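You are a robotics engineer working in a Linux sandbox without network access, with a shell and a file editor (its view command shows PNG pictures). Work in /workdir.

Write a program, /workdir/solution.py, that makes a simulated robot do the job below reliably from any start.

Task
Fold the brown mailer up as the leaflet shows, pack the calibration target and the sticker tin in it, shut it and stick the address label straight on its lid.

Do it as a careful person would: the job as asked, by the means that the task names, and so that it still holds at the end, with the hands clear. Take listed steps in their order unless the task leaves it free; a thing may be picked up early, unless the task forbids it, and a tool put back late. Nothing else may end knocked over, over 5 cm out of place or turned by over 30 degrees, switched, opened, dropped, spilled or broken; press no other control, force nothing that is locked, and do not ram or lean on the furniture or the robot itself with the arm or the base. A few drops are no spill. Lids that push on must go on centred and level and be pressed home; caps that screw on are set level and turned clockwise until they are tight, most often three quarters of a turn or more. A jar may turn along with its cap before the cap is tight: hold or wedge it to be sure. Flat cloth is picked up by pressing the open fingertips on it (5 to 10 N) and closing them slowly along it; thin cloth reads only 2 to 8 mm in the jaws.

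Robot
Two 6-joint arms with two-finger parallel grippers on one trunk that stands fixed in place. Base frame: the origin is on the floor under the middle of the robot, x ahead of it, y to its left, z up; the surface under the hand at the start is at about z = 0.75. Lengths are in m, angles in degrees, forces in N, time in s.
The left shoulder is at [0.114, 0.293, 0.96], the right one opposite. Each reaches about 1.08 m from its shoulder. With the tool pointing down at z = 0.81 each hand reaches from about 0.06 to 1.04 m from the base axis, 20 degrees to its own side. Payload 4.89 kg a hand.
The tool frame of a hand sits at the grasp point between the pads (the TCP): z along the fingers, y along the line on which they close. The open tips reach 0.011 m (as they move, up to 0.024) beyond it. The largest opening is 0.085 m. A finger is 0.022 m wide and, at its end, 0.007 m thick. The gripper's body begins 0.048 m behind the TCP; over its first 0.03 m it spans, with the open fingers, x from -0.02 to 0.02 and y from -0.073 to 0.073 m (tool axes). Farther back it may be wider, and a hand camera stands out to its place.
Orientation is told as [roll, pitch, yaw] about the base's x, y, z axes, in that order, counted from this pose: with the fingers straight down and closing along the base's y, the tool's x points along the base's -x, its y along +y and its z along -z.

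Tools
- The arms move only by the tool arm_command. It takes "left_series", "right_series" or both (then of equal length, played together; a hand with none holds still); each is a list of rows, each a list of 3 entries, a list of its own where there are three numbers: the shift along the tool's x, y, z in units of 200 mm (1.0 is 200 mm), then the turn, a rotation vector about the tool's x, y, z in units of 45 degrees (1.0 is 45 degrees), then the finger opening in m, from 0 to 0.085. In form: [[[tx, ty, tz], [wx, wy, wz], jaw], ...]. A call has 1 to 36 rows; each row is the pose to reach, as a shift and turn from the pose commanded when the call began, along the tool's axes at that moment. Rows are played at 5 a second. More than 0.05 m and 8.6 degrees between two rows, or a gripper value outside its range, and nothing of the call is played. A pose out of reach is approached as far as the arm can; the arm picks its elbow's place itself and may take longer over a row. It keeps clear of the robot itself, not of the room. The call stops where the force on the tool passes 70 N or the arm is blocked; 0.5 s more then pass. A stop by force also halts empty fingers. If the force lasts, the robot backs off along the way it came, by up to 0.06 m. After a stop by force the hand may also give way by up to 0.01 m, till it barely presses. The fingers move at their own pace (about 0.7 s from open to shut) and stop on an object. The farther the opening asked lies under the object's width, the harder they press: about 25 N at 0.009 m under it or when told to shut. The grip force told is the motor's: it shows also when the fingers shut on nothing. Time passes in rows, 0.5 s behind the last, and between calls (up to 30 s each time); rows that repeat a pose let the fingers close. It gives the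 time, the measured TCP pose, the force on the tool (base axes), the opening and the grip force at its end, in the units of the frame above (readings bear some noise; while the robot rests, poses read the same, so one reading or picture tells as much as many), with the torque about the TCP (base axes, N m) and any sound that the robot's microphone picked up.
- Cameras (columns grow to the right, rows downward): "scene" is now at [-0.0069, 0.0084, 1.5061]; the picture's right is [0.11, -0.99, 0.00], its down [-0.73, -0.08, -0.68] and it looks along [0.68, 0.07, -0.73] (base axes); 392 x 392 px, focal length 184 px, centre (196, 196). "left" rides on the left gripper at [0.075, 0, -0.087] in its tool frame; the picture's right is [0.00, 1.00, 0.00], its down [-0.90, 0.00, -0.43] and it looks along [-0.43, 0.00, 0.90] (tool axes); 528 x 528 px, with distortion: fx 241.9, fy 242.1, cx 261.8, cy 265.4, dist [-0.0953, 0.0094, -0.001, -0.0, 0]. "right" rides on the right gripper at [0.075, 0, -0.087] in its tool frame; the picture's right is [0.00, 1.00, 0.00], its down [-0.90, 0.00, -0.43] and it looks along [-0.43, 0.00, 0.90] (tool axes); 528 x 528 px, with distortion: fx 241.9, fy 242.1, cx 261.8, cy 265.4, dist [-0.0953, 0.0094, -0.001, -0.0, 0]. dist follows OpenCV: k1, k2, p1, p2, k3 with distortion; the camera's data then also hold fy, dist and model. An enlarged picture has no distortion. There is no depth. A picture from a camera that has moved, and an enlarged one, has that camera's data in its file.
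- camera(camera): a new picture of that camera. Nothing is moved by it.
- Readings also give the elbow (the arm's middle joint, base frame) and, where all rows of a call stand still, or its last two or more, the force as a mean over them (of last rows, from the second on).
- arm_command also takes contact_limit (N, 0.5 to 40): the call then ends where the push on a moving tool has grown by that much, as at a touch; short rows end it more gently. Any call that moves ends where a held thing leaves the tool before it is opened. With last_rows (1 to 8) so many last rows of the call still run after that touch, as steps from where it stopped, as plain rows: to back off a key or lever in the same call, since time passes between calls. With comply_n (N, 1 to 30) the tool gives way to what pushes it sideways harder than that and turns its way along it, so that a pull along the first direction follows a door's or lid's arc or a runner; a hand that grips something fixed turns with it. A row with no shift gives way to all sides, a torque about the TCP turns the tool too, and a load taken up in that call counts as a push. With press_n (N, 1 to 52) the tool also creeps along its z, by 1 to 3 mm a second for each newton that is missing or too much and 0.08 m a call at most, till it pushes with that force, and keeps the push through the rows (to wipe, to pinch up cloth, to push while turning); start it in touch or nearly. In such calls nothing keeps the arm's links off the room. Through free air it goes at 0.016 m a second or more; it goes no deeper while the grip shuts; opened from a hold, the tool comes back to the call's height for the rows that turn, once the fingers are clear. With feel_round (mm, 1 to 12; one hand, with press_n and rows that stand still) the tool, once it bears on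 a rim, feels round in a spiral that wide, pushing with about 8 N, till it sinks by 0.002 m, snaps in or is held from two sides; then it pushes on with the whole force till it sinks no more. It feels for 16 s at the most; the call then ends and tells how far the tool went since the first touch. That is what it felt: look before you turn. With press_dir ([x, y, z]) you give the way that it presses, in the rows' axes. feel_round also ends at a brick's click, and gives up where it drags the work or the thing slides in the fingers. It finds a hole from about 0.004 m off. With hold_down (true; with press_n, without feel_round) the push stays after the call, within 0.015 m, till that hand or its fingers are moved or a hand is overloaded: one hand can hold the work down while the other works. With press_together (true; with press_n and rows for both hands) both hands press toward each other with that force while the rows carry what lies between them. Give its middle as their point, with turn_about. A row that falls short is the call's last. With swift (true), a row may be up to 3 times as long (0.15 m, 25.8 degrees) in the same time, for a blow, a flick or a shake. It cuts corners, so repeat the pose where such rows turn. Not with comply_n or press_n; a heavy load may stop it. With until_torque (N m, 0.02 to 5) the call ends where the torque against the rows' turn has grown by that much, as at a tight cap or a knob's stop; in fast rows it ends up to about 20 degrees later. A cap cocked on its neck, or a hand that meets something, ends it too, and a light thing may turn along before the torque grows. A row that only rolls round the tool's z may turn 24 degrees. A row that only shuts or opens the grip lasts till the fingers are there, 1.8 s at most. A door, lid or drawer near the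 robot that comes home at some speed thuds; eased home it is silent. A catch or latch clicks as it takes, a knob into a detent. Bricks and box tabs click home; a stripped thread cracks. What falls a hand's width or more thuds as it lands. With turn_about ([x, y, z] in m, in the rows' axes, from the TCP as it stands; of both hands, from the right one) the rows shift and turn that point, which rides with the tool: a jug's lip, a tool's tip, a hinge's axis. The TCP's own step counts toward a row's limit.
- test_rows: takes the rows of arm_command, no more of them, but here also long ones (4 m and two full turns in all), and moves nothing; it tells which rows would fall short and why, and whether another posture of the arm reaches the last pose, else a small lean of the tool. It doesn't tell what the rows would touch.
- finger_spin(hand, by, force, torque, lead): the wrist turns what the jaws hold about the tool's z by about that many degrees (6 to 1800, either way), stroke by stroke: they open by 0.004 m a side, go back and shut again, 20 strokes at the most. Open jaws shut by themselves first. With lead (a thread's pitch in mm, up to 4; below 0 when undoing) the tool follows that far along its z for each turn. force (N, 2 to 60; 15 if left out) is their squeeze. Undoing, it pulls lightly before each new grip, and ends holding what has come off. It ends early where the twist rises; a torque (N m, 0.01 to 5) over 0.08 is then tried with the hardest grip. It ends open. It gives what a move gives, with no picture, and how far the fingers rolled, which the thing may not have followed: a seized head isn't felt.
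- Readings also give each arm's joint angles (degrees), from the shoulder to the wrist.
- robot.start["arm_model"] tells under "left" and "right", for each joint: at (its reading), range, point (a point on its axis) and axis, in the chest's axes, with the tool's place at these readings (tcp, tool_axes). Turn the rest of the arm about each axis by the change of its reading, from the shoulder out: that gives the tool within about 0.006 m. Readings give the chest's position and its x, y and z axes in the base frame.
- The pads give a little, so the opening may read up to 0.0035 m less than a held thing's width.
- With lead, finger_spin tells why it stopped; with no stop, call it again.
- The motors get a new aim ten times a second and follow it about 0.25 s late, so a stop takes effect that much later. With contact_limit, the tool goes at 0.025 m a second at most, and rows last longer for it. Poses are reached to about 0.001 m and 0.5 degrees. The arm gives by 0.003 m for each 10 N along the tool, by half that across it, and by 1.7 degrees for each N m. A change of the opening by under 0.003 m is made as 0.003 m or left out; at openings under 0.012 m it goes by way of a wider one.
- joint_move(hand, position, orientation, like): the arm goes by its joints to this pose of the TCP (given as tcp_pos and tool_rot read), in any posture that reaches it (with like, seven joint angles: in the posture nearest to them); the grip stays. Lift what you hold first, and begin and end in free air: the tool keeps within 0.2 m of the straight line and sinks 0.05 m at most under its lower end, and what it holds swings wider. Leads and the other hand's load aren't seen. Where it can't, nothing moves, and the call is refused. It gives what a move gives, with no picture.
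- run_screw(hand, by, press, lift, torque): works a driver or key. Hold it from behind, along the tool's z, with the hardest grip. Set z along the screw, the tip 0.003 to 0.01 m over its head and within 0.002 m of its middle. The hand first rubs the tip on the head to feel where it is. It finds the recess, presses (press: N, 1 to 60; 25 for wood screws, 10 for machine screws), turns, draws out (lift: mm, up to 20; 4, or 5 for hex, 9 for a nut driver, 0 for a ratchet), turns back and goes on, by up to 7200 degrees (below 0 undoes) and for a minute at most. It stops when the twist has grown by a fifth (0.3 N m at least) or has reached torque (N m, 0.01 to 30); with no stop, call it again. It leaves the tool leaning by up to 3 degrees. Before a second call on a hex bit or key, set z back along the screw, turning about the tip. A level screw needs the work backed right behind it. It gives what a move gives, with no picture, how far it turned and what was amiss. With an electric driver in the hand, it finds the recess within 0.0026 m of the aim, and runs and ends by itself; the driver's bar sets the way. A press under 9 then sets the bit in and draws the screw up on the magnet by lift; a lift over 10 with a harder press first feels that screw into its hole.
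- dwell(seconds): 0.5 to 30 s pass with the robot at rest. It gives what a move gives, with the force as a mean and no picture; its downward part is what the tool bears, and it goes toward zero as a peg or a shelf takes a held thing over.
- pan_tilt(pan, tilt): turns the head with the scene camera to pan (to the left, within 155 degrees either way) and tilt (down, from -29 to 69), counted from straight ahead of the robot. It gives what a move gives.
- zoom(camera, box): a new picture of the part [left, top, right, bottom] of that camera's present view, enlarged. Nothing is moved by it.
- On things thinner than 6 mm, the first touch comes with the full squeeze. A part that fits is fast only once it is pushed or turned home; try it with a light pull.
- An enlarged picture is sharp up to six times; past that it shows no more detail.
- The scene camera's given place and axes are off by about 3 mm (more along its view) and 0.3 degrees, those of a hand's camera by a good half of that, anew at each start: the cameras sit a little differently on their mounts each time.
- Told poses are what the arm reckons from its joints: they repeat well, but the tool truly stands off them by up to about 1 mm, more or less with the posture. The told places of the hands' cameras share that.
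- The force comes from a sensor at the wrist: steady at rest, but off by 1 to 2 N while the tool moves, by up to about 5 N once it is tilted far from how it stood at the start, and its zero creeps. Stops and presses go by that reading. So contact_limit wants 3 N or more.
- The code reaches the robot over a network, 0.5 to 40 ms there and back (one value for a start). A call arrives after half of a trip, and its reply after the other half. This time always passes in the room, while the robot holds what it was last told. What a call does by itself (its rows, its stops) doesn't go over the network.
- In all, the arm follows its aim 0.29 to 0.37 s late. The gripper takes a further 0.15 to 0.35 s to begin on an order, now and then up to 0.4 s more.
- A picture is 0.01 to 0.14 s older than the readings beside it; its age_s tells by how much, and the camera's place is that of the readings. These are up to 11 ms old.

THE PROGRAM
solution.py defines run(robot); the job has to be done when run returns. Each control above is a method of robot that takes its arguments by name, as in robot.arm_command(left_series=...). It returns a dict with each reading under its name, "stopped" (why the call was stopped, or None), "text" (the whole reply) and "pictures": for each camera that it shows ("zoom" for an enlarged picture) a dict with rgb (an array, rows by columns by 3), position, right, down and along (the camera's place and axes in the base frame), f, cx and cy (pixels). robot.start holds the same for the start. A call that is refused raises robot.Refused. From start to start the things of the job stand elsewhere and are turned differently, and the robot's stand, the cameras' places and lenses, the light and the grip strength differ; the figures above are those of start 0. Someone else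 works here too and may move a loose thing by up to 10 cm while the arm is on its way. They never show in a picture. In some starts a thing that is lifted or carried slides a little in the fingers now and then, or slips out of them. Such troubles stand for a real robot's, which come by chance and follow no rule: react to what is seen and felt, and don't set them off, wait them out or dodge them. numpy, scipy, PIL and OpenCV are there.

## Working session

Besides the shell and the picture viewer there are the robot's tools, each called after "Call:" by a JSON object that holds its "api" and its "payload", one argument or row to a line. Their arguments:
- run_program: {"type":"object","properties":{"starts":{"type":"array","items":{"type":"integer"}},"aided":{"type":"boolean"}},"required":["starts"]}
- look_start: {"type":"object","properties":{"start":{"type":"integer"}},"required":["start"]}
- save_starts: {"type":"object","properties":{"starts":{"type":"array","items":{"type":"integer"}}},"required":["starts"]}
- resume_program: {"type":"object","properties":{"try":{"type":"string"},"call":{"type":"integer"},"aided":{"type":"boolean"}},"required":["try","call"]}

Start 0 reads:
time_s: 0.0
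left_tcp_pos: [0.5518, 0.4828, 0.9874]
left_tool_rot: [0.0, 0.0, 0.0]
left_wrist_force: [0.0, 0.0, 0.0]
left_ft_torque: [0.0, 0.0, 0.0]
left_width: 0.0851
left_grip_force: 0.0
left_joint angles: [-23.0, 2.3, 0.0, 111.0, 113.3, 90.0, -23.0]
left_elbow: [0.079, 0.4201, 1.3849]
right_tcp_pos: [0.5592, -0.0467, 1.0506]
right_tool_rot: [0.1, -0.1, -0.1]
right_wrist_force: [0.0, 0.0, 0.0]
right_ft_torque: [0.0, 0.0, 0.0]
right_width: 0.0851
right_grip_force: 0.1
right_joint angles: [24.3, 16.8, 0.0, 84.1, 101.0, 89.9, 24.5]
right_elbow: [0.1689, -0.3632, 1.3671]
chest position: [0.0001, -0.0001, 0.96]
chest axes: [[1.0, -0.0002, 0.0], [0.0002, 1.0, 0.0], [0.0, 0.0, 1.0]]
head pan, tilt: [6.1, 47.1]
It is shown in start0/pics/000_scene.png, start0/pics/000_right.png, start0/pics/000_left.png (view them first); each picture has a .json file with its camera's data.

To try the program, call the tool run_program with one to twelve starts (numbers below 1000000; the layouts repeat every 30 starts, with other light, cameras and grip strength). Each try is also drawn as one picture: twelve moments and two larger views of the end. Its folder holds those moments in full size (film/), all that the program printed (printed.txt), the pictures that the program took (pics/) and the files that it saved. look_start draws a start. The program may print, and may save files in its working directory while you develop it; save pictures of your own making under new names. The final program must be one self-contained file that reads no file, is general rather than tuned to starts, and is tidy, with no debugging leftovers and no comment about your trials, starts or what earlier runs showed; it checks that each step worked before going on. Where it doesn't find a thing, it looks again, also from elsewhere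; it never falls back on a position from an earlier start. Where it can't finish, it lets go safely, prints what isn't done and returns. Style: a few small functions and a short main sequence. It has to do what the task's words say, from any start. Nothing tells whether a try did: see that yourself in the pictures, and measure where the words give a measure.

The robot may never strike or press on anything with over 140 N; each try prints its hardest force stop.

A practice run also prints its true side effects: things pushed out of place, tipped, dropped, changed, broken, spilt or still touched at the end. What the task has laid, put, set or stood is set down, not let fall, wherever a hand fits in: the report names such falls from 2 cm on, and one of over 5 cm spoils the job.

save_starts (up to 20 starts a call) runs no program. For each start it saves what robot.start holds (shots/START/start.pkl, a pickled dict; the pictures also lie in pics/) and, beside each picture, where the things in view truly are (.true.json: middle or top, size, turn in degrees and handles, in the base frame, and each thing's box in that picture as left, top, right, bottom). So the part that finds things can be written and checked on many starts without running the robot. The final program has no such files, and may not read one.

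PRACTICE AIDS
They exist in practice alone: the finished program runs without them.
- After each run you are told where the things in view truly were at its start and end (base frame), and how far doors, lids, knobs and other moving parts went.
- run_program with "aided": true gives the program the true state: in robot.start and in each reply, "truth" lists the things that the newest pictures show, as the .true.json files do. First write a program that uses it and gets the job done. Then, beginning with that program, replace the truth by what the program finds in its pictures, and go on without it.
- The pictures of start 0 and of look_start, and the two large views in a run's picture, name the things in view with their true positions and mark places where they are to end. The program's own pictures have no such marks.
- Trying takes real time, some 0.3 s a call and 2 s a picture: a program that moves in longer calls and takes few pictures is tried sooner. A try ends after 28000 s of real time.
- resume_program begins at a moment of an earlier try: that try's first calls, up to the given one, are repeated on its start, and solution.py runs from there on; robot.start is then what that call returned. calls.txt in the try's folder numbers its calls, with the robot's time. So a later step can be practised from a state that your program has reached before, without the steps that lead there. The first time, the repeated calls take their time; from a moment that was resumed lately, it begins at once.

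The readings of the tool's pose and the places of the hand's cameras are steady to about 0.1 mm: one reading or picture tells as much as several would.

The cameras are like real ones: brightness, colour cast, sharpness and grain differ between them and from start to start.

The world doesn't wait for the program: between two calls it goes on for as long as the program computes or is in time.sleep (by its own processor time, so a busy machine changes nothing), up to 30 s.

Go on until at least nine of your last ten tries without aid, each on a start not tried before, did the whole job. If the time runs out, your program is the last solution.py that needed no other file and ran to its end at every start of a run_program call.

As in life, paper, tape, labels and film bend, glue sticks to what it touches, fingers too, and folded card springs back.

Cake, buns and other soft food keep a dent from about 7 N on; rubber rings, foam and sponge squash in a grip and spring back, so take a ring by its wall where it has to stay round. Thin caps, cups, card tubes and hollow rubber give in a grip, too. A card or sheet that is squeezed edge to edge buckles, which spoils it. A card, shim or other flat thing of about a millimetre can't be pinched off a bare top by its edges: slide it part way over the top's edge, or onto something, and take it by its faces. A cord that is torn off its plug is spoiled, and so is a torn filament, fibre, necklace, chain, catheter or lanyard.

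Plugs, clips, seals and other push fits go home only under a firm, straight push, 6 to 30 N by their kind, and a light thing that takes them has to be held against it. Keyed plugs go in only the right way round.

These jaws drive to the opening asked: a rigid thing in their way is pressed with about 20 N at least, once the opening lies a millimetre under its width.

```bash
cd /workdir; ls -laR . | head -100; cat start0/pics/*.json; nproc; free -g; python3 -V
```

```text
.:
total 16
drwxr-xr-x  4 agent agent 4096 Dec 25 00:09 .
drwxr-xr-x 22 root  root  4096 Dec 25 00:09 ..
drwxr-xr-x  2 agent agent 4096 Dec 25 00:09 pics
drwxr-xr-x  3 agent agent 4096 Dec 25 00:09 start0

./pics:
total 8
drwxr-xr-x 2 agent agent 4096 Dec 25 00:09 .
drwxr-xr-x 4 agent agent 4096 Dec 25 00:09 ..

./start0:
total 12
drwxr-xr-x 3 agent agent 4096 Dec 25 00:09 .
drwxr-xr-x 4 agent agent 4096 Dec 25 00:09 ..
drwxr-xr-x 2 agent agent 4096 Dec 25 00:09 pics

./start0/pics:
total 960
drwxr-xr-x 2 agent agent   4096 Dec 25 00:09 .
drwxr-xr-x 3 agent agent   4096 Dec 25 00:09 ..
-rw-r--r-- 1 agent agent    272 Jan  1  1970 000_left.json
-rw-r--r-- 1 agent agent 315353 Jan  1  1970 000_left.png
-rw-r--r-- 1 agent agent    272 Jan  1  1970 000_right.json
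-rw-r--r-- 1 agent agent 402973 Jan  1  1970 000_right.png
-rw-r--r-- 1 agent agent    199 Jan  1  1970 000_scene.json
-rw-r--r-- 1 agent agent 240480 Jan  1  1970 000_scene.png
{"position": [0.4766, 0.4835, 1.0745], "right": [0.0018, 1.0, 0.0001], "down": [0.9025, -0.0017, 0.4305], "along": [0.4305, -0.0007, -0.9025], "f": 241.9, "cx": 261.8, "cy": 265.4, "fy": 242.1, "dist": [-0.0953, 0.0094, -0.001, -0.0, 0], "model": "radial", "age_s": 0.028}{"position": [0.4837, -0.0466, 1.1372], "right": [0.0032, 1.0, 0.0018], "down": [0.9017, -0.0037, 0.4325], "along": [0.4325, 0.0003, -0.9017], "f": 241.9, "cx": 261.8, "cy": 265.4, "fy": 242.1, "dist": [-0.0953, 0.0094, -0.001, -0.0, 0], "model": "radial", "age_s": 0.023}{"position": [-0.0069, 0.0084, 1.5061], "right": [0.1055, -0.9944, 0.0], "down": [-0.7285, -0.0773, -0.6807], "along": [0.6769, 0.0718, -0.7326], "f": 183.9, "cx": 196.0, "cy": 196.0, "age_s": 0.032}2
               total        used        free      shared  buff/cache   available
Mem:               3           0           3           0           0           3
Swap:              0           0           0
Python 3.13.15
```

View /workdir/start0/pics/000_scene.png

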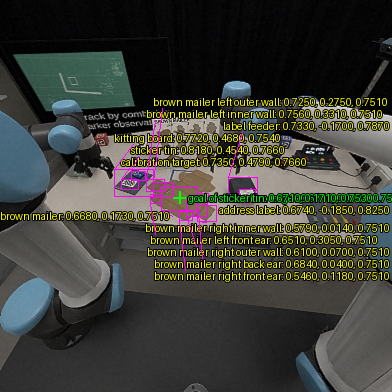

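View /workdir/start0/pics/000_right.png

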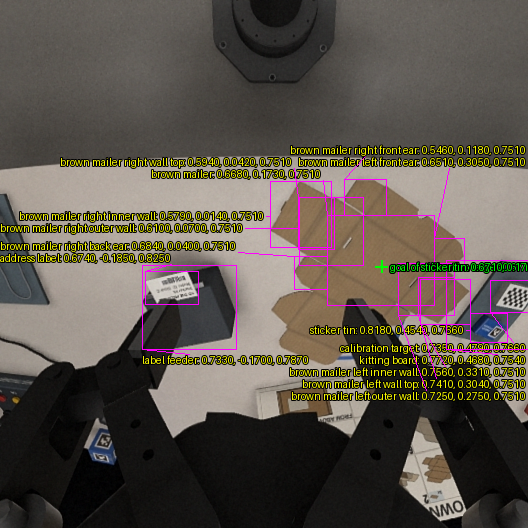

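View /workdir/start0/pics/000_left.png

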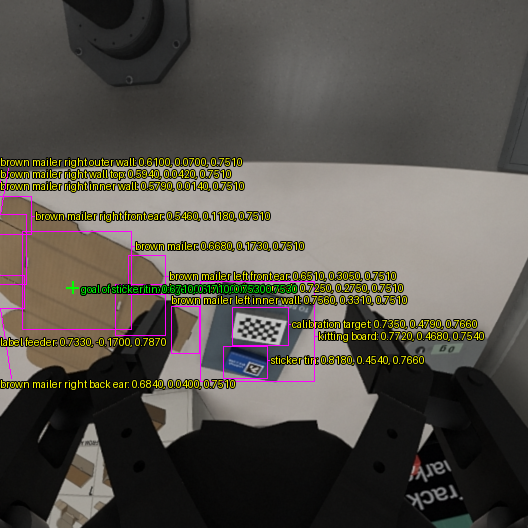

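Call:
{"api": "save_starts", "payload": {
  "starts": [0,1,2,3,4,5,6,7,8,9,10,11,12,13,14,15,16,17,18,19]
}}

```text
shots/0: start.pkl, pics/000_scene.true.json, pics/000_right.true.json, pics/000_left.true.json
shots/1: start.pkl, pics/000_scene.true.json, pics/000_right.true.json, pics/000_left.true.json
shots/2: start.pkl, pics/000_scene.true.json, pics/000_right.true.json, pics/000_left.true.json
shots/3: start.pkl, pics/000_scene.true.json, pics/000_right.true.json, pics/000_left.true.json
shots/4: start.pkl, pics/000_scene.true.json, pics/000_right.true.json, pics/000_left.true.json
shots/5: start.pkl, pics/000_scene.true.json, pics/000_right.true.json, pics/000_left.true.json
shots/6: start.pkl, pics/000_scene.true.json, pics/000_right.true.json, pics/000_left.true.json
shots/7: start.pkl, pics/000_scene.true.json, pics/000_right.true.json, pics/000_left.true.json
shots/8: start.pkl, pics/000_scene.true.json, pics/000_right.true.json, pics/000_left.true.json
shots/9: start.pkl, pics/000_scene.true.json, pics/000_right.true.json, pics/000_left.true.json
shots/10: start.pkl, pics/000_scene.true.json, pics/000_right.true.json, pics/000_left.true.json
shots/11: start.pkl, pics/000_scene.true.json, pics/000_right.true.json, pics/000_left.true.json
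shots/12: start.pkl, pics/000_scene.true.json, pics/000_right.true.json, pics/000_left.true.json
shots/13: start.pkl, pics/000_scene.true.json, pics/000_right.true.json, pics/000_left.true.json
shots/14: start.pkl, pics/000_scene.true.json, pics/000_right.true.json, pics/000_left.true.json
shots/15: start.pkl, pics/000_scene.true.json, pics/000_right.true.json, pics/000_left.true.json
shots/16: start.pkl, pics/000_scene.true.json, pics/000_right.true.json, pics/000_left.true.json
shots/17: start.pkl, pics/000_scene.true.json, pics/000_right.true.json, pics/000_left.true.json
shots/18: start.pkl, pics/000_scene.true.json, pics/000_right.true.json, pics/000_left.true.json
shots/19: start.pkl, pics/000_scene.true.json, pics/000_right.true.json, pics/000_left.true.json
```

Call:
{"api": "look_start", "payload": {
  "start": 1
}}

```text
time_s: 0.0
left_tcp_pos: [0.5293, 0.3013, 1.0267]
left_tool_rot: [0.0, 0.1, 0.0]
left_wrist_force: [0.0, 0.0, 0.0]
left_ft_torque: [0.0, 0.0, 0.0]
left_width: 0.0852
left_grip_force: 0.0
left_joint angles: [-1.9, -1.2, 0.0, 108.5, 107.2, 90.0, -1.9]
left_elbow: [0.051, 0.413, 1.3852]
right_tcp_pos: [0.588, -0.1516, 1.0841]
right_tool_rot: [0.1, 0.0, 0.0]
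right_wrist_force: [0.0, 0.0, 0.0]
right_ft_torque: [0.0, 0.0, 0.0]
right_width: 0.0852
right_grip_force: 0.1
right_joint angles: [13.8, 11.9, 0.0, 85.3, 97.3, 89.9, 13.8]
right_elbow: [0.1429, -0.392, 1.3759]
chest position: [-0.0, -0.0, 0.9601]
chest axes: [[1.0, -0.0002, 0.0], [0.0002, 1.0, 0.0], [0.0, 0.0, 1.0]]
head pan, tilt: [12.8, 52.9]
pictures: runs/002_start1/pics/000_scene.png, runs/002_start1/pics/000_right.png, runs/002_start1/pics/000_left.png
```

```bash
cd /workdir; ls -R shots/0; cat shots/0/pics/000_scene.true.json; echo; python3 -c "
import pickle
d=pickle.load(open('shots/0/start.pkl','rb'))
for k,v in d.items():
    if k=='pictures':
        for c,p in v.items(): print(c,{a:(b if a!='rgb' else b.shape) for a,b in p.items()})
    else: print(k,':',v)
"
```

```text
shots/0:
pics
start.pkl

shots/0/pics:
000_left.json
000_left.png
000_left.true.json
000_right.json
000_right.png
000_right.true.json
000_scene.json
000_scene.png
000_scene.true.json
{"time_s": 0.0, "things": [{"name": "brown mailer", "centre": [0.668, 0.173, 0.751], "size": [0.176, 0.103, 0.003], "yaw": -119.0, "tilt": 0, "foot_top_z": [0.75, 0.753], "box": [161, 186, 197, 210]}, {"name": "calibration target", "centre": [0.735, 0.479, 0.766], "size": [0.08, 0.052, 0.016], "yaw": -102.0, "tilt": 0, "foot_top_z": [0.758, 0.774], "box": [121, 179, 138, 189]}, {"name": "brown mailer inside", "top": [0.671, 0.171, 0.753], "size": [0.132, 0.076], "yaw": -119.0}, {"name": "sticker tin", "centre": [0.818, 0.454, 0.766], "size": [0.07, 0.046, 0.017], "yaw": -114.0, "tilt": 0, "foot_top_z": [0.758, 0.775], "box": [131, 171, 145, 180]}, {"name": "address label", "centre": [0.674, -0.185, 0.825], "size": [0.07, 0.044, 0.0], "yaw": -76.0, "tilt": 0, "foot_top_z": [0.825, 0.826], "box": [239, 189, 255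, 196]}, {"name": "brown mailer right inner wall", "centre": [0.579, 0.014, 0.751], "handles": [[0.569, -0.004, 0.751]], "moves": "turns", "axis": [-0.87, 0.49, 0.0], "pivot": [0.593, 0.039, 0.751], "now": -0.0, "shut_open": [90.0, 0.0], "box": [197, 205, 216, 221]}, {"name": "brown mailer left front ear", "centre": [0.651, 0.305, 0.751], "handles": [[0.663, 0.318, 0.751]], "moves": "turns", "axis": [0.87, -0.49, 0.0], "pivot": [0.638, 0.287, 0.751], "now": -0.0, "shut_open": [90.0, 0.0], "box": [150, 194, 161, 203]}, {"name": "brown mailer right wall top", "centre": [0.594, 0.042, 0.751], "moves": "turns", "axis": [-0.87, 0.49, 0.0], "pivot": [0.596, 0.045, 0.751], "now": -0.0, "shut_open": [90.0, 0.0]}, {"name": "kitting board", "centre": [0.772, 0.468, 0.754], "size": [0.15, 0.19, 0.008], "yaw": -107.0, "tilt": 0, "foot_top_z": [0.75, 0.758], "box": [114, 169, 153, 196]}, {"name": "brown mailer right outer wall", "centre": [0.61, 0.07, 0.751], "moves": "turns", "axis": [-0.87, 0.49, 0.0], "pivot": [0.624, 0.096, 0.751], "now": -0.0, "shut_open": [90.0, 0.0], "box": [186, 199, 207, 216]}, {"name": "brown mailer right back ear", "centre": [0.684, 0.04, 0.751], "handles": [[0.673, 0.027, 0.751]], "moves": "turns", "axis": [-0.87, 0.49, 0.0], "pivot": [0.697, 0.059, 0.751], "now": 0.0, "shut_open": [90.0, 0.0], "box": [197, 193, 208, 202]}, {"name": "label feeder", "centre": [0.733, -0.17, 0.787], "size": [0.12, 0.118, 0.075], "yaw": -76.0, "tilt": 0, "foot_top_z": [0.75, 0.825], "box": [228, 177, 257, 202]}, {"name": "brown mailer right front ear", "centre": [0.546, 0.118, 0.751], "handles": [[0.541, 0.101, 0.751]], "moves": "turns", "axis": [-0.87, 0.49, 0.0], "pivot": [0.555, 0.138, 0.751], "now": -0.0, "shut_open": [90.0, 0.0], "box": [179, 211, 192, 220]}, {"name": "brown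 mailer left inner wall", "centre": [0.756, 0.331, 0.751], "handles": [[0.766, 0.349, 0.751]], "moves": "turns", "axis": [0.87, -0.49, 0.0], "pivot": [0.742, 0.306, 0.751], "now": -0.0, "shut_open": [90.0, 0.0], "box": [146, 179, 164, 191]}, {"name": "brown mailer left wall top", "centre": [0.741, 0.304, 0.751], "moves": "turns", "axis": [0.87, -0.49, 0.0], "pivot": [0.739, 0.3, 0.751], "now": -0.0, "shut_open": [90.0, 0.0]}, {"name": "brown mailer left outer wall", "centre": [0.725, 0.275, 0.751], "moves": "turns", "axis": [0.87, -0.49, 0.0], "pivot": [0.711, 0.25, 0.751], "now": -0.0, "shut_open": [90.0, 0.0], "box": [153, 182, 172, 197]}]}
stopped : None
text : time_s: 0.0
left_tcp_pos: [0.5518, 0.4828, 0.9874]
left_tool_rot: [0.0, 0.0, 0.0]
left_wrist_force: [0.0, 0.0, 0.0]
left_ft_torque: [0.0, 0.0, 0.0]
left_width: 0.0851
left_grip_force: 0.0
left_joint angles: [-23.0, 2.3, 0.0, 111.0, 113.3, 90.0, -23.0]
left_elbow: [0.079, 0.4201, 1.3849]
right_tcp_pos: [0.5592, -0.0467, 1.0506]
right_tool_rot: [0.1, -0.1, -0.1]
right_wrist_force: [0.0, 0.0, 0.0]
right_ft_torque: [0.0, 0.0, 0.0]
right_width: 0.0851
right_grip_force: 0.1
right_joint angles: [24.3, 16.8, 0.0, 84.1, 101.0, 89.9, 24.5]
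right_elbow: [0.1689, -0.3632, 1.3671]
chest position: [0.0001, -0.0001, 0.96]
chest axes: [[1.0, -0.0002, 0.0], [0.0002, 1.0, 0.0], [0.0, 0.0, 1.0]]
head pan, tilt: [6.1, 47.1]
time_s : 0.0
left_tcp_pos : [0.5518, 0.4828, 0.9874]
left_tool_rot : [0.0, 0.0, 0.0]
left_wrist_force : [0.0, 0.0, 0.0]
left_ft_torque : [0.0, 0.0, 0.0]
left_width : 0.0851
left_grip_force : 0.0
left_joint angles : [-23.0, 2.3, 0.0, 111.0, 113.3, 90.0, -23.0]
left_elbow : [0.079, 0.4201, 1.3849]
right_tcp_pos : [0.5592, -0.0467, 1.0506]
right_tool_rot : [0.1, -0.1, -0.1]
right_wrist_force : [0.0, 0.0, 0.0]
right_ft_torque : [0.0, 0.0, 0.0]
right_width : 0.0851
right_grip_force : 0.1
right_joint angles : [24.3, 16.8, 0.0, 84.1, 101.0, 89.9, 24.5]
right_elbow : [0.1689, -0.3632, 1.3671]
chest position : [0.0001, -0.0001, 0.96]
chest axes : [[1.0, -0.0002, 0.0], [0.0002, 1.0, 0.0], [0.0, 0.0, 1.0]]
head pan, tilt : [6.1, 47.1]
scene {'position': array([-0.0069,  0.0084,  1.5061]), 'right': array([ 0.1055, -0.9944,  0.    ]), 'down': array([-0.7285, -0.0773, -0.6807]), 'along': array([ 0.6769,  0.0718, -0.7326]), 'f': 183.9, 'cx': 196.0, 'cy': 196.0, 'age_s': 0.032, 'rgb': (392, 392, 3)}
right {'position': array([ 0.4837, -0.0466,  1.1372]), 'right': array([0.0032, 1.    , 0.0018]), 'down': array([ 0.9017, -0.0037,  0.4325]), 'along': array([ 4.325e-01,  3.000e-04, -9.017e-01]), 'f': 241.9, 'cx': 261.8, 'cy': 265.4, 'fy': 242.1, 'dist': array([-0.0953,  0.0094, -0.001 , -0.    ,  0.    ]), 'model': 'radial', 'age_s': 0.023, 'rgb': (528, 528, 3)}
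left {'position': array([0.4766, 0.4835, 1.0745]), 'right': array([1.8e-03, 1.0e+00, 1.0e-04]), 'down': array([ 0.9025, -0.0017,  0.4305]), 'along': array([ 4.305e-01, -7.000e-04, -9.025e-01]), 'f': 241.9, 'cx': 261.8, 'cy': 265.4, 'fy': 242.1, 'dist': array([-0.0953,  0.0094, -0.001 , -0.    ,  0.    ]), 'model': 'radial', 'age_s': 0.028, 'rgb': (528, 528, 3)}
arm_model : {'left': {'at': [-22.97, 2.34, 0.0, 110.97, 113.3, 90.0, -23.0], 'range': [[-170.0, 170.0], [-95.0, 112.0], [0.0, 0.0], [2.0, 164.0], [-66.0, 273.0], [-170.0, 170.0], [-175.0, 175.0]], 'point': [[0.06, 0.42, 0.0], [0.1138, 0.2929, 0.0], [0.1138, 0.2929, 0.0], [0.0787, 0.4203, 0.4246], [0.4102, 0.5608, 0.2695], [0.4597, 0.4439, 0.2695], [0.5518, 0.4828, 0.1695]], 'axis': [[0.0, 0.0, -1.0], [-0.3902, 0.9207, 0.0], [0.0, 0.0, 0.0], [-0.3902, 0.9207, 0.0], [0.3902, -0.9207, 0.0], [0.9207, 0.3902, -0.0004], [0.0003, 0.0002, 1.0]], 'slides': [False, False, False, False, False, False, False], 'tcp': [0.5517, 0.4828, 0.0274], 'tool_axes': [[-1.0, 0.0005, 0.0003], [0.0005, 1.0, -0.0002], [-0.0003, -0.0002, -1.0]]}, 'right': {'at': [24.35, 16.84, 0.0, 84.07, 101.02, 89.95, 24.46], 'range': [[-170.0, 170.0], [-95.0, 112.0], [0.0, 0.0], [2.0, 164.0], [-66.0, 273.0], [-170.0, 170.0], [-175.0, 175.0]], 'point': [[0.06, -0.42, 0.0], [0.0031, -0.2943, 0.0], [0.0031, -0.2943, 0.0], [0.1693, -0.3629, 0.4068], [0.52, -0.2042, 0.3326], [0.4676, -0.0885, 0.3326], [0.5589, -0.0471, 0.2328]], 'axis': [[0.0, 0.0, 1.0], [-0.4123, 0.9111, 0.0], [0.0, 0.0, 0.0], [-0.4123, 0.9111, 0.0], [0.4123, -0.9111, 0.0], [-0.9111, -0.4123, -0.0019], [0.0014, 0.0016, -1.0]], 'slides': [False, False, False, False, False, False, False], 'tcp': [0.5591, -0.0468, 0.0907], 'tool_axes': [[-1.0, 0.002, -0.0014], [0.002, 1.0, 0.0016], [0.0014, 0.0016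, -1.0]]}}
```

View /workdir/shots/0/pics/000_scene.png

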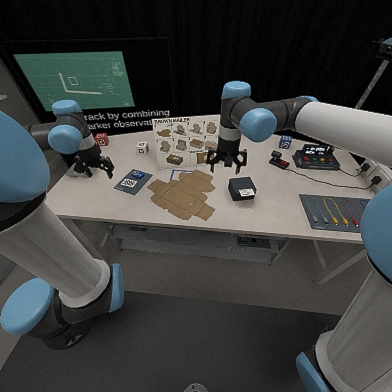

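View /workdir/shots/0/pics/000_right.png

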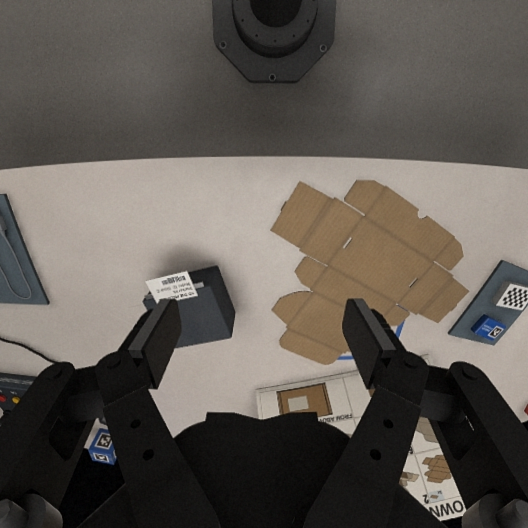

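```bash
cd /workdir; cat > solution.py <<'E'
from PIL import Image
def run(robot):
    print(robot.start.get('truth'))
    def z(cam, box, name):
        r = robot.zoom(camera=cam, box=box)
        p = r['pictures']['zoom']
        print(name, {k:(v if k!='rgb' else v.shape) for k,v in p.items()})
        Image.fromarray(p['rgb']).save(name+'.png')
    z('scene',[150,105,225,180],'leaf')
    z('scene',[140,150,225,235],'blank')
    z('scene',[215,160,275,220],'feeder')
    z('scene',[105,155,165,215],'kit')
    z('right',[260,170,480,390],'rblank')
    z('right',[130,240,250,360],'rfeeder')
E
python3 - <<'E'
import json,glob
for s in range(20):
    d={}
    for f in glob.glob(f'/workdir/shots/{s}/pics/*.true.json'):
        for t in json.load(open(f))['things']: d[t['name']]=t
    print(s)
    for n in ['brown mailer','brown mailer inside','calibration target','sticker tin','kitting board','address label','label feeder']:
        t=d.get(n)
        if t: print('   ',n,t.get('centre',t.get('top')),t['size'],t['yaw'])
    print('   other',[n for n in d if not n.startswith('brown mailer') and n not in ['calibration target','sticker tin','kitting board','address label','label feeder']])
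E
```

```text
0
    brown mailer [0.668, 0.173, 0.751] [0.176, 0.103, 0.003] -119.0
    brown mailer inside [0.671, 0.171, 0.753] [0.132, 0.076] -119.0
    calibration target [0.735, 0.479, 0.766] [0.08, 0.052, 0.016] -102.0
    sticker tin [0.818, 0.454, 0.766] [0.07, 0.046, 0.017] -114.0
    kitting board [0.772, 0.468, 0.754] [0.15, 0.19, 0.008] -107.0
    address label [0.674, -0.185, 0.825] [0.07, 0.044, 0.0] -76.0
    label feeder [0.733, -0.17, 0.787] [0.12, 0.118, 0.075] -76.0
   other []
1
    brown mailer [0.668, 0.019, 0.751] [0.176, 0.103, 0.003] 0.0
    brown mailer inside [0.668, 0.023, 0.753] [0.132, 0.076] 0.0
    calibration target [0.604, 0.434, 0.766] [0.08, 0.052, 0.016] 81.0
    sticker tin [0.52, 0.454, 0.766] [0.07, 0.046, 0.017] 69.0
    kitting board [0.567, 0.443, 0.754] [0.15, 0.19, 0.008] 76.0
    address label [0.548, -0.218, 0.825] [0.07, 0.044, 0.0] -100.0
    label feeder [0.608, -0.229, 0.787] [0.12, 0.118, 0.075] -100.0
   other []
2
    brown mailer [0.719, -0.059, 0.751] [0.176, 0.103, 0.003] -121.0
    brown mailer inside [0.722, -0.061, 0.753] [0.132, 0.076] -121.0
    calibration target [0.738, 0.283, 0.766] [0.08, 0.052, 0.016] 179.0
    sticker tin [0.729, 0.198, 0.766] [0.07, 0.046, 0.017] 167.0
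    kitting board [0.734, 0.245, 0.754] [0.15, 0.19, 0.008] 174.0
    address label [0.692, -0.36, 0.825] [0.07, 0.044, 0.0] -60.0
    label feeder [0.745, -0.33, 0.787] [0.12, 0.118, 0.075] -60.0
   other []
3
    brown mailer [0.606, 0.056, 0.751] [0.176, 0.103, 0.003] -73.0
    brown mailer inside [0.61, 0.057, 0.753] [0.132, 0.076] -73.0
    calibration target [0.691, 0.407, 0.766] [0.08, 0.052, 0.016] -141.0
    sticker tin [0.74, 0.336, 0.766] [0.07, 0.046, 0.017] -153.0
    kitting board [0.713, 0.375, 0.754] [0.15, 0.19, 0.008] -146.0
    address label [0.618, -0.344, 0.825] [0.07, 0.044, 0.0] -100.0
   other []
4
    brown mailer [0.635, 0.08, 0.751] [0.176, 0.103, 0.003] -104.0
    brown mailer inside [0.639, 0.079, 0.753] [0.132, 0.076] -104.0
    calibration target [0.701, 0.436, 0.766] [0.08, 0.052, 0.016] -68.0
    sticker tin [0.783, 0.462, 0.766] [0.07, 0.046, 0.017] -80.0
    kitting board [0.738, 0.448, 0.754] [0.15, 0.19, 0.008] -73.0
    address label [0.649, -0.209, 0.825] [0.07, 0.044, 0.0] -128.0
    label feeder [0.697, -0.247, 0.787] [0.12, 0.118, 0.075] -128.0
   other []
5
    brown mailer [0.658, 0.045, 0.751] [0.176, 0.103, 0.003] -155.0
    brown mailer inside [0.66, 0.042, 0.753] [0.132, 0.076] -155.0
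    calibration target [0.754, 0.312, 0.766] [0.08, 0.052, 0.016] -94.0
    sticker tin [0.838, 0.298, 0.766] [0.07, 0.046, 0.017] -106.0
    kitting board [0.791, 0.306, 0.754] [0.15, 0.19, 0.008] -99.0
    address label [0.727, -0.349, 0.825] [0.07, 0.044, 0.0] -113.0
    label feeder [0.784, -0.372, 0.787] [0.12, 0.118, 0.075] -113.0
   other []
6
    brown mailer [0.564, -0.032, 0.751] [0.176, 0.103, 0.003] -101.0
    brown mailer inside [0.568, -0.032, 0.753] [0.132, 0.076] -101.0
    calibration target [0.579, 0.355, 0.766] [0.08, 0.052, 0.016] -75.0
    sticker tin [0.664, 0.37, 0.766] [0.07, 0.046, 0.017] -87.0
    kitting board [0.617, 0.362, 0.754] [0.15, 0.19, 0.008] -80.0
    address label [0.617, -0.351, 0.825] [0.07, 0.044, 0.0] -106.0
   other []
7
    brown mailer [0.701, 0.184, 0.751] [0.176, 0.103, 0.003] -173.0
    brown mailer inside [0.702, 0.18, 0.753] [0.132, 0.076] -173.0
    calibration target [0.773, 0.46, 0.766] [0.08, 0.052, 0.016] -38.0
    sticker tin [0.832, 0.523, 0.766] [0.07, 0.046, 0.017] -50.0
    kitting board [0.799, 0.487, 0.754] [0.15, 0.19, 0.008] -43.0
    address label [0.655, -0.248, 0.825] [0.07, 0.044, 0.0] -107.0
    label feeder [0.713, -0.266, 0.787] [0.12, 0.118, 0.075] -107.0
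   other []
8
    brown mailer [0.626, -0.017, 0.751] [0.176, 0.103, 0.003] -66.0
    brown mailer inside [0.63, -0.015, 0.753] [0.132, 0.076] -66.0
    calibration target [0.752, 0.378, 0.766] [0.08, 0.052, 0.016] 122.0
    sticker tin [0.675, 0.34, 0.766] [0.07, 0.046, 0.017] 110.0
    kitting board [0.718, 0.361, 0.754] [0.15, 0.19, 0.008] 117.0
    address label [0.673, -0.343, 0.825] [0.07, 0.044, 0.0] -98.0
    label feeder [0.733, -0.351, 0.787] [0.12, 0.118, 0.075] -98.0
   other []
9
    brown mailer [0.556, 0.105, 0.751] [0.176, 0.103, 0.003] -85.0
    brown mailer inside [0.56, 0.105, 0.753] [0.132, 0.076] -85.0
    calibration target [0.642, 0.429, 0.766] [0.08, 0.052, 0.016] -32.0
    sticker tin [0.693, 0.498, 0.766] [0.07, 0.046, 0.017] -44.0
    kitting board [0.665, 0.46, 0.754] [0.15, 0.19, 0.008] -37.0
    address label [0.606, -0.26, 0.825] [0.07, 0.044, 0.0] -113.0
    label feeder [0.663, -0.283, 0.787] [0.12, 0.118, 0.075] -113.0
   other []
10
    brown mailer [0.723, -0.086, 0.751] [0.176, 0.103, 0.003] -124.0
    brown mailer inside [0.726, -0.088, 0.753] [0.132, 0.076] -124.0
    calibration target [0.744, 0.297, 0.766] [0.08, 0.052, 0.016] 120.0
    sticker tin [0.666, 0.261, 0.766] [0.07, 0.046, 0.017] 108.0
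    kitting board [0.709, 0.281, 0.754] [0.15, 0.19, 0.008] 115.0
    address label [0.69, -0.391, 0.825] [0.07, 0.044, 0.0] -63.0
    label feeder [0.744, -0.362, 0.787] [0.12, 0.118, 0.075] -63.0
   other []
11
    brown mailer [0.554, 0.001, 0.751] [0.176, 0.103, 0.003] -53.0
    brown mailer inside [0.557, 0.003, 0.753] [0.132, 0.076] -53.0
    calibration target [0.544, 0.431, 0.766] [0.08, 0.052, 0.016] -99.0
    sticker tin [0.628, 0.41, 0.766] [0.07, 0.046, 0.017] -111.0
    kitting board [0.581, 0.422, 0.754] [0.15, 0.19, 0.008] -104.0
    address label [0.486, -0.265, 0.825] [0.07, 0.044, 0.0] -80.0
    label feeder [0.546, -0.254, 0.787] [0.12, 0.118, 0.075] -80.0
   other ['table scale tare button']
12
    brown mailer [0.64, 0.171, 0.751] [0.176, 0.103, 0.003] -131.0
    brown mailer inside [0.643, 0.168, 0.753] [0.132, 0.076] -131.0
    calibration target [0.634, 0.509, 0.766] [0.08, 0.052, 0.016] 109.0
    sticker tin [0.551, 0.488, 0.766] [0.07, 0.046, 0.017] 97.0
    kitting board [0.597, 0.5, 0.754] [0.15, 0.19, 0.008] 104.0
    address label [0.533, -0.278, 0.825] [0.07, 0.044, 0.0] -70.0
    label feeder [0.591, -0.258, 0.787] [0.12, 0.118, 0.075] -70.0
   other []
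13
    brown mailer [0.609, 0.066, 0.751] [0.176, 0.103, 0.003] -160.0
    brown mailer inside [0.61, 0.062, 0.753] [0.132, 0.076] -160.0
    calibration target [0.73, 0.447, 0.766] [0.08, 0.052, 0.016] -178.0
    sticker tin [0.725, 0.361, 0.766] [0.07, 0.046, 0.017] 170.0
    kitting board [0.727, 0.409, 0.754] [0.15, 0.19, 0.008] 177.0
    address label [0.517, -0.327, 0.825] [0.07, 0.044, 0.0] -103.0
    label feeder [0.576, -0.341, 0.787] [0.12, 0.118, 0.075] -103.0
   other []
14
    brown mailer [0.686, 0.135, 0.751] [0.176, 0.103, 0.003] 45.0
    brown mailer inside [0.683, 0.138, 0.753] [0.132, 0.076] 45.0
    calibration target [0.798, 0.499, 0.766] [0.08, 0.052, 0.016] -175.0
    sticker tin [0.798, 0.413, 0.766] [0.07, 0.046, 0.017] 173.0
    address label [0.624, -0.158, 0.825] [0.07, 0.044, 0.0] -102.0
    label feeder [0.684, -0.17, 0.787] [0.12, 0.118, 0.075] -102.0
   other []
15
    brown mailer [0.694, -0.027, 0.751] [0.176, 0.103, 0.003] -117.0
    brown mailer inside [0.698, -0.028, 0.753] [0.132, 0.076] -117.0
    calibration target [0.761, 0.318, 0.766] [0.08, 0.052, 0.016] 98.0
    sticker tin [0.675, 0.314, 0.766] [0.07, 0.046, 0.017] 86.0
    kitting board [0.723, 0.316, 0.754] [0.15, 0.19, 0.008] 93.0
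    address label [0.616, -0.354, 0.825] [0.07, 0.044, 0.0] -91.0
    label feeder [0.677, -0.355, 0.787] [0.12, 0.118, 0.075] -91.0
   other []
16
    brown mailer [0.708, -0.011, 0.751] [0.176, 0.103, 0.003] 177.0
    brown mailer inside [0.707, -0.015, 0.753] [0.132, 0.076] 177.0
    calibration target [0.685, 0.346, 0.766] [0.08, 0.052, 0.016] 35.0
    sticker tin [0.642, 0.421, 0.766] [0.07, 0.046, 0.017] 23.0
    kitting board [0.666, 0.379, 0.754] [0.15, 0.19, 0.008] 30.0
    address label [0.582, -0.338, 0.825] [0.07, 0.044, 0.0] -90.0
    label feeder [0.643, -0.338, 0.787] [0.12, 0.118, 0.075] -90.0
   other []
17
    brown mailer [0.626, 0.021, 0.751] [0.176, 0.103, 0.003] -65.0
    brown mailer inside [0.63, 0.023, 0.753] [0.132, 0.076] -65.0
    calibration target [0.8, 0.4, 0.766] [0.08, 0.052, 0.016] 143.0
    sticker tin [0.743, 0.336, 0.766] [0.07, 0.046, 0.017] 131.0
    kitting board [0.775, 0.372, 0.754] [0.15, 0.19, 0.008] 138.0
    address label [0.613, -0.326, 0.825] [0.07, 0.044, 0.0] -82.0
    label feeder [0.674, -0.317, 0.787] [0.12, 0.118, 0.075] -82.0
   other ['table scale tare button']
18
    brown mailer [0.744, 0.084, 0.751] [0.176, 0.103, 0.003] -59.0
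    brown mailer inside [0.748, 0.086, 0.753] [0.132, 0.076] -59.0
    calibration target [0.661, 0.41, 0.766] [0.08, 0.052, 0.016] -108.0
    sticker tin [0.74, 0.377, 0.766] [0.07, 0.046, 0.017] -120.0
    kitting board [0.696, 0.395, 0.754] [0.15, 0.19, 0.008] -113.0
    address label [0.687, -0.222, 0.825] [0.07, 0.044, 0.0] -76.0
    label feeder [0.746, -0.207, 0.787] [0.12, 0.118, 0.075] -76.0
   other []
19
    brown mailer [0.67, 0.088, 0.751] [0.176, 0.103, 0.003] -61.0
    brown mailer inside [0.673, 0.09, 0.753] [0.132, 0.076] -61.0
    calibration target [0.809, 0.395, 0.766] [0.08, 0.052, 0.016] 86.0
    sticker tin [0.724, 0.408, 0.766] [0.07, 0.046, 0.017] 74.0
    kitting board [0.771, 0.4, 0.754] [0.15, 0.19, 0.008] 81.0
    address label [0.652, -0.252, 0.825] [0.07, 0.044, 0.0] -118.0
    label feeder [0.705, -0.281, 0.787] [0.12, 0.118, 0.075] -118.0
   other []
```

Call:
{"api": "run_program", "payload": {
  "starts": [0],
  "aided": true
}}

```text
start 0: the program ran to its end; ended at 1 s after 6 calls; force stops 0; side effects: none; picture: runs/003_start0/film.png
truly, at the start (base frame, m): brown mailer middle [0.668, 0.173, 0.751], turned -119.0 degrees; calibration target middle [0.735, 0.479, 0.766], turned -102.0 degrees; brown mailer inside top [0.671, 0.171, 0.753], turned -119.0 degrees; sticker tin middle [0.818, 0.454, 0.766], turned -114.0 degrees; address label middle [0.674, -0.185, 0.825], turned -76.0 degrees; brown mailer right inner wall middle [0.579, 0.014, 0.751], turned to -0.0 degrees (shut 90.0, open 0.0); brown mailer left front ear middle [0.651, 0.305, 0.751], turned to -0.0 degrees (shut 90.0, open 0.0); brown mailer right wall top middle [0.594, 0.042, 0.751], turned to -0.0 degrees (shut 90.0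, open 0.0); kitting board middle [0.772, 0.468, 0.754], turned -107.0 degrees; brown mailer right outer wall middle [0.61, 0.07, 0.751], turned to -0.0 degrees (shut 90.0, open 0.0); brown mailer right back ear middle [0.684, 0.04, 0.751], turned to 0.0 degrees (shut 90.0, open 0.0); label feeder middle [0.733, -0.17, 0.787], turned -76.0 degrees; brown mailer right front ear middle [0.546, 0.118, 0.751], turned to -0.0 degrees (shut 90.0, open 0.0); brown mailer left inner wall middle [0.756, 0.331, 0.751], turned to -0.0 degrees (shut 90.0, open 0.0); brown mailer left wall top middle [0.741, 0.304, 0.751], turned to -0.0 degrees (shut 90.0, open 0.0); brown mailer left outer wall middle [0.725, 0.275, 0.751], turned to -0.0 degrees (shut 90.0, open 0.0)
truly, at the end (base frame, m): brown mailer middle [0.668, 0.173, 0.751], turned -119.0 degrees; calibration target middle [0.735, 0.479, 0.766], turned -102.0 degrees; brown mailer inside top [0.671, 0.171, 0.753], turned -119.0 degrees; sticker tin middle [0.818, 0.454, 0.766], turned -114.0 degrees; address label middle [0.674, -0.185, 0.825], turned -76.0 degrees; brown mailer right inner wall middle [0.579, 0.014, 0.751], turned to -0.0 degrees (shut 90.0, open 0.0); brown mailer left front ear middle [0.651, 0.305, 0.751], turned to -0.0 degrees (shut 90.0, open 0.0); brown mailer right wall top middle [0.594, 0.042, 0.751], turned to -0.0 degrees (shut 90.0, open 0.0); kitting board middle [0.772, 0.468, 0.754], turned -107.0 degrees; brown mailer right outer wall middle [0.61, 0.07, 0.751], turned to -0.0 degrees (shut 90.0, open 0.0); brown mailer right back ear middle [0.684, 0.04, 0.751], turned to 0.0 degrees (shut 90.0, open 0.0); label feeder middle [0.733, -0.17, 0.787], turned -76.0 degrees; brown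 mailer right front ear middle [0.546, 0.118, 0.751], turned to -0.0 degrees (shut 90.0, open 0.0); brown mailer left inner wall middle [0.756, 0.331, 0.751], turned to -0.0 degrees (shut 90.0, open 0.0); brown mailer left wall top middle [0.741, 0.304, 0.751], turned to -0.0 degrees (shut 90.0, open 0.0); brown mailer left outer wall middle [0.725, 0.275, 0.751], turned to -0.0 degrees (shut 90.0, open 0.0)
truly, parts that move: brown mailer right inner wall turns from 90 (shut) to 0 (open) degrees: -0 at the start, -0 to -0 on the way, -0 at the end; brown mailer left front ear turns from 90 (shut) to 0 (open) degrees: -0 at the start, -0 to -0 on the way, -0 at the end; brown mailer right wall top turns from 90 (shut) to 0 (open) degrees: -0 at the start, -0 to -0 on the way, -0 at the end; brown mailer right outer wall turns from 90 (shut) to 0 (open) degrees: -0 at the start, -0 to -0 on the way, -0 at the end; brown mailer right back ear turns from 90 (shut) to 0 (open) degrees: 0 at the start, 0 to 0 on the way, 0 at the end; brown mailer right front ear turns from 90 (shut) to 0 (open) degrees: -0 at the start, -0 to -0 on the way, -0 at the end; brown mailer left inner wall turns from 90 (shut) to 0 (open) degrees: -0 at the start, -0 to -0 on the way, -0 at the end; brown mailer left wall top turns from 90 (shut) to 0 (open) degrees: -0 at the start, -0 to -0 on the way, -0 at the end
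75], 'yaw': -76.0, 'tilt': 0, 'foot_top_z': [0.75, 0.825]}, {'name': 'brown mailer right front ear', 'centre': [0.546, 0.118, 0.751], 'handles': [[0.541, 0.101, 0.751]], 'moves': 'turns', 'axis': [-0.87, 0.49, 0.0], 'pivot': [0.555, 0.138, 0.751], 'now': -0.0, 'shut_open': [90.0, 0.0]}, {'name': 'brown mailer left inner wall', 'centre': [0.756, 0.331, 0.751], 'handles': [[0.766, 0.349, 0.751]], 'moves': 'turns', 'axis': [0.87, -0.49, 0.0], 'pivot': [0.742, 0.306, 0.751], 'now': -0.0, 'shut_open': [90.0, 0.0]}, {'name': 'brown mailer left wall top', 'centre': [0.741, 0.304, 0.751], 'moves': 'turns', 'axis': [0.87, -0.49, 0.0], 'pivot': [0.739, 0.3, 0.751], 'now': -0.0, 'shut_open': [90.0, 0.0]}, {'name': 'brown mailer left outer wall', 'centre': [0.725, 0.275, 0.751], 'moves': 'turns', 'axis': [0.87, -0.49, 0.0], 'pivot': [0.711, 0.25, 0.751], 'now': -0.0, 'shut_open': [90.0, 0.0]}]
leaf {'position': array([-0.0068,  0.0084,  1.5061]), 'right': array([ 0.1057, -0.9944,  0.    ]), 'down': array([-0.7285, -0.0774, -0.6807]), 'along': array([ 0.6769,  0.0719, -0.7326]), 'f': 961.3, 'cx': 240.4, 'cy': 475.6, 'age_s': 0.016, 'rgb': (392, 392, 3)}
blank {'position': array([-0.0069,  0.0084,  1.5061]), 'right': array([ 0.1057, -0.9944,  0.    ]), 'down': array([-0.7285, -0.0775, -0.6807]), 'along': array([ 0.6769,  0.072 , -0.7326]), 'f': 848.2, 'cx': 258.3, 'cy': 212.1, 'age_s': 0.042, 'rgb': (392, 392, 3)}
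feeder {'position': array([-0.0069,  0.0084,  1.5061]), 'right': array([ 0.1057, -0.9944,  0.    ]), 'down': array([-0.7285, -0.0774, -0.6807]), 'along': array([ 0.6769,  0.072 , -0.7326]), 'f': 1201.6, 'cx': -124.1, 'cy': 235.2, 'age_s': 0.026, 'rgb': (392, 392, 3)}
kit {'position': array([-0.0069,  0.0084,  1.5061]), 'right': array([ 0.1057, -0.9944,  0.    ]), 'down': array([-0.7285, -0.0774, -0.6807]), 'along': array([ 0.6769,  0.072 , -0.7326]), 'f': 1201.6, 'cx': 594.5, 'cy': 267.9, 'age_s': 0.046, 'rgb': (392, 392, 3)}
rblank {'position': array([ 0.4837, -0.0466,  1.1373]), 'right': array([0.003 , 1.    , 0.0018]), 'down': array([ 0.9017, -0.0035,  0.4324]), 'along': array([ 4.324e-01,  4.000e-04, -9.017e-01]), 'f': 514.5, 'cx': 3.8, 'cy': 226.2, 'age_s': 0.034, 'rgb': (528, 528, 3)}
rfeeder {'position': array([ 0.4837, -0.0465,  1.1372]), 'right': array([0.003 , 1.    , 0.0018]), 'down': array([ 0.9017, -0.0035,  0.4324]), 'along': array([ 4.324e-01,  4.000e-04, -9.017e-01]), 'f': 1011.4, 'cx': 577.4, 'cy': 111.0, 'age_s': 0.021, 'rgb': (528, 528, 3)}
```

```bash
cd /workdir; ls -R runs/003_start0; cat runs/003_start0/calls.txt; python3 -c "
from PIL import Image
im=Image.open('runs/003_start0/leaf.png'); im.resize((1176,1176),Image.LANCZOS).save('/tmp/leaf.png')"
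```

```text
runs/003_start0:
blank.png
calls.txt
feeder.png
film
film.png
kit.png
leaf.png
pics
printed.txt
rblank.png
rfeeder.png
solution.py

runs/003_start0/film:
00_0s.png
01_0s.png
02_0s.png
03_0s.png
04_0s.png
05_0s.png
06_1s.png
07_1s.png
08_1s.png
09_1s.png
10_1s.png
11_1s.png

runs/003_start0/pics:
000_left.json
000_left.png
000_right.json
000_right.png
000_scene.json
000_scene.png
001_zoom.json
001_zoom.png
002_zoom.json
002_zoom.png
003_zoom.json
003_zoom.png
004_zoom.json
004_zoom.png
005_zoom.json
005_zoom.png
006_zoom.json
006_zoom.png
1 0.1 s zoom
2 0.2 s zoom
3 0.4 s zoom
4 0.5 s zoom
5 0.6 s zoom
6 0.8 s zoom
```

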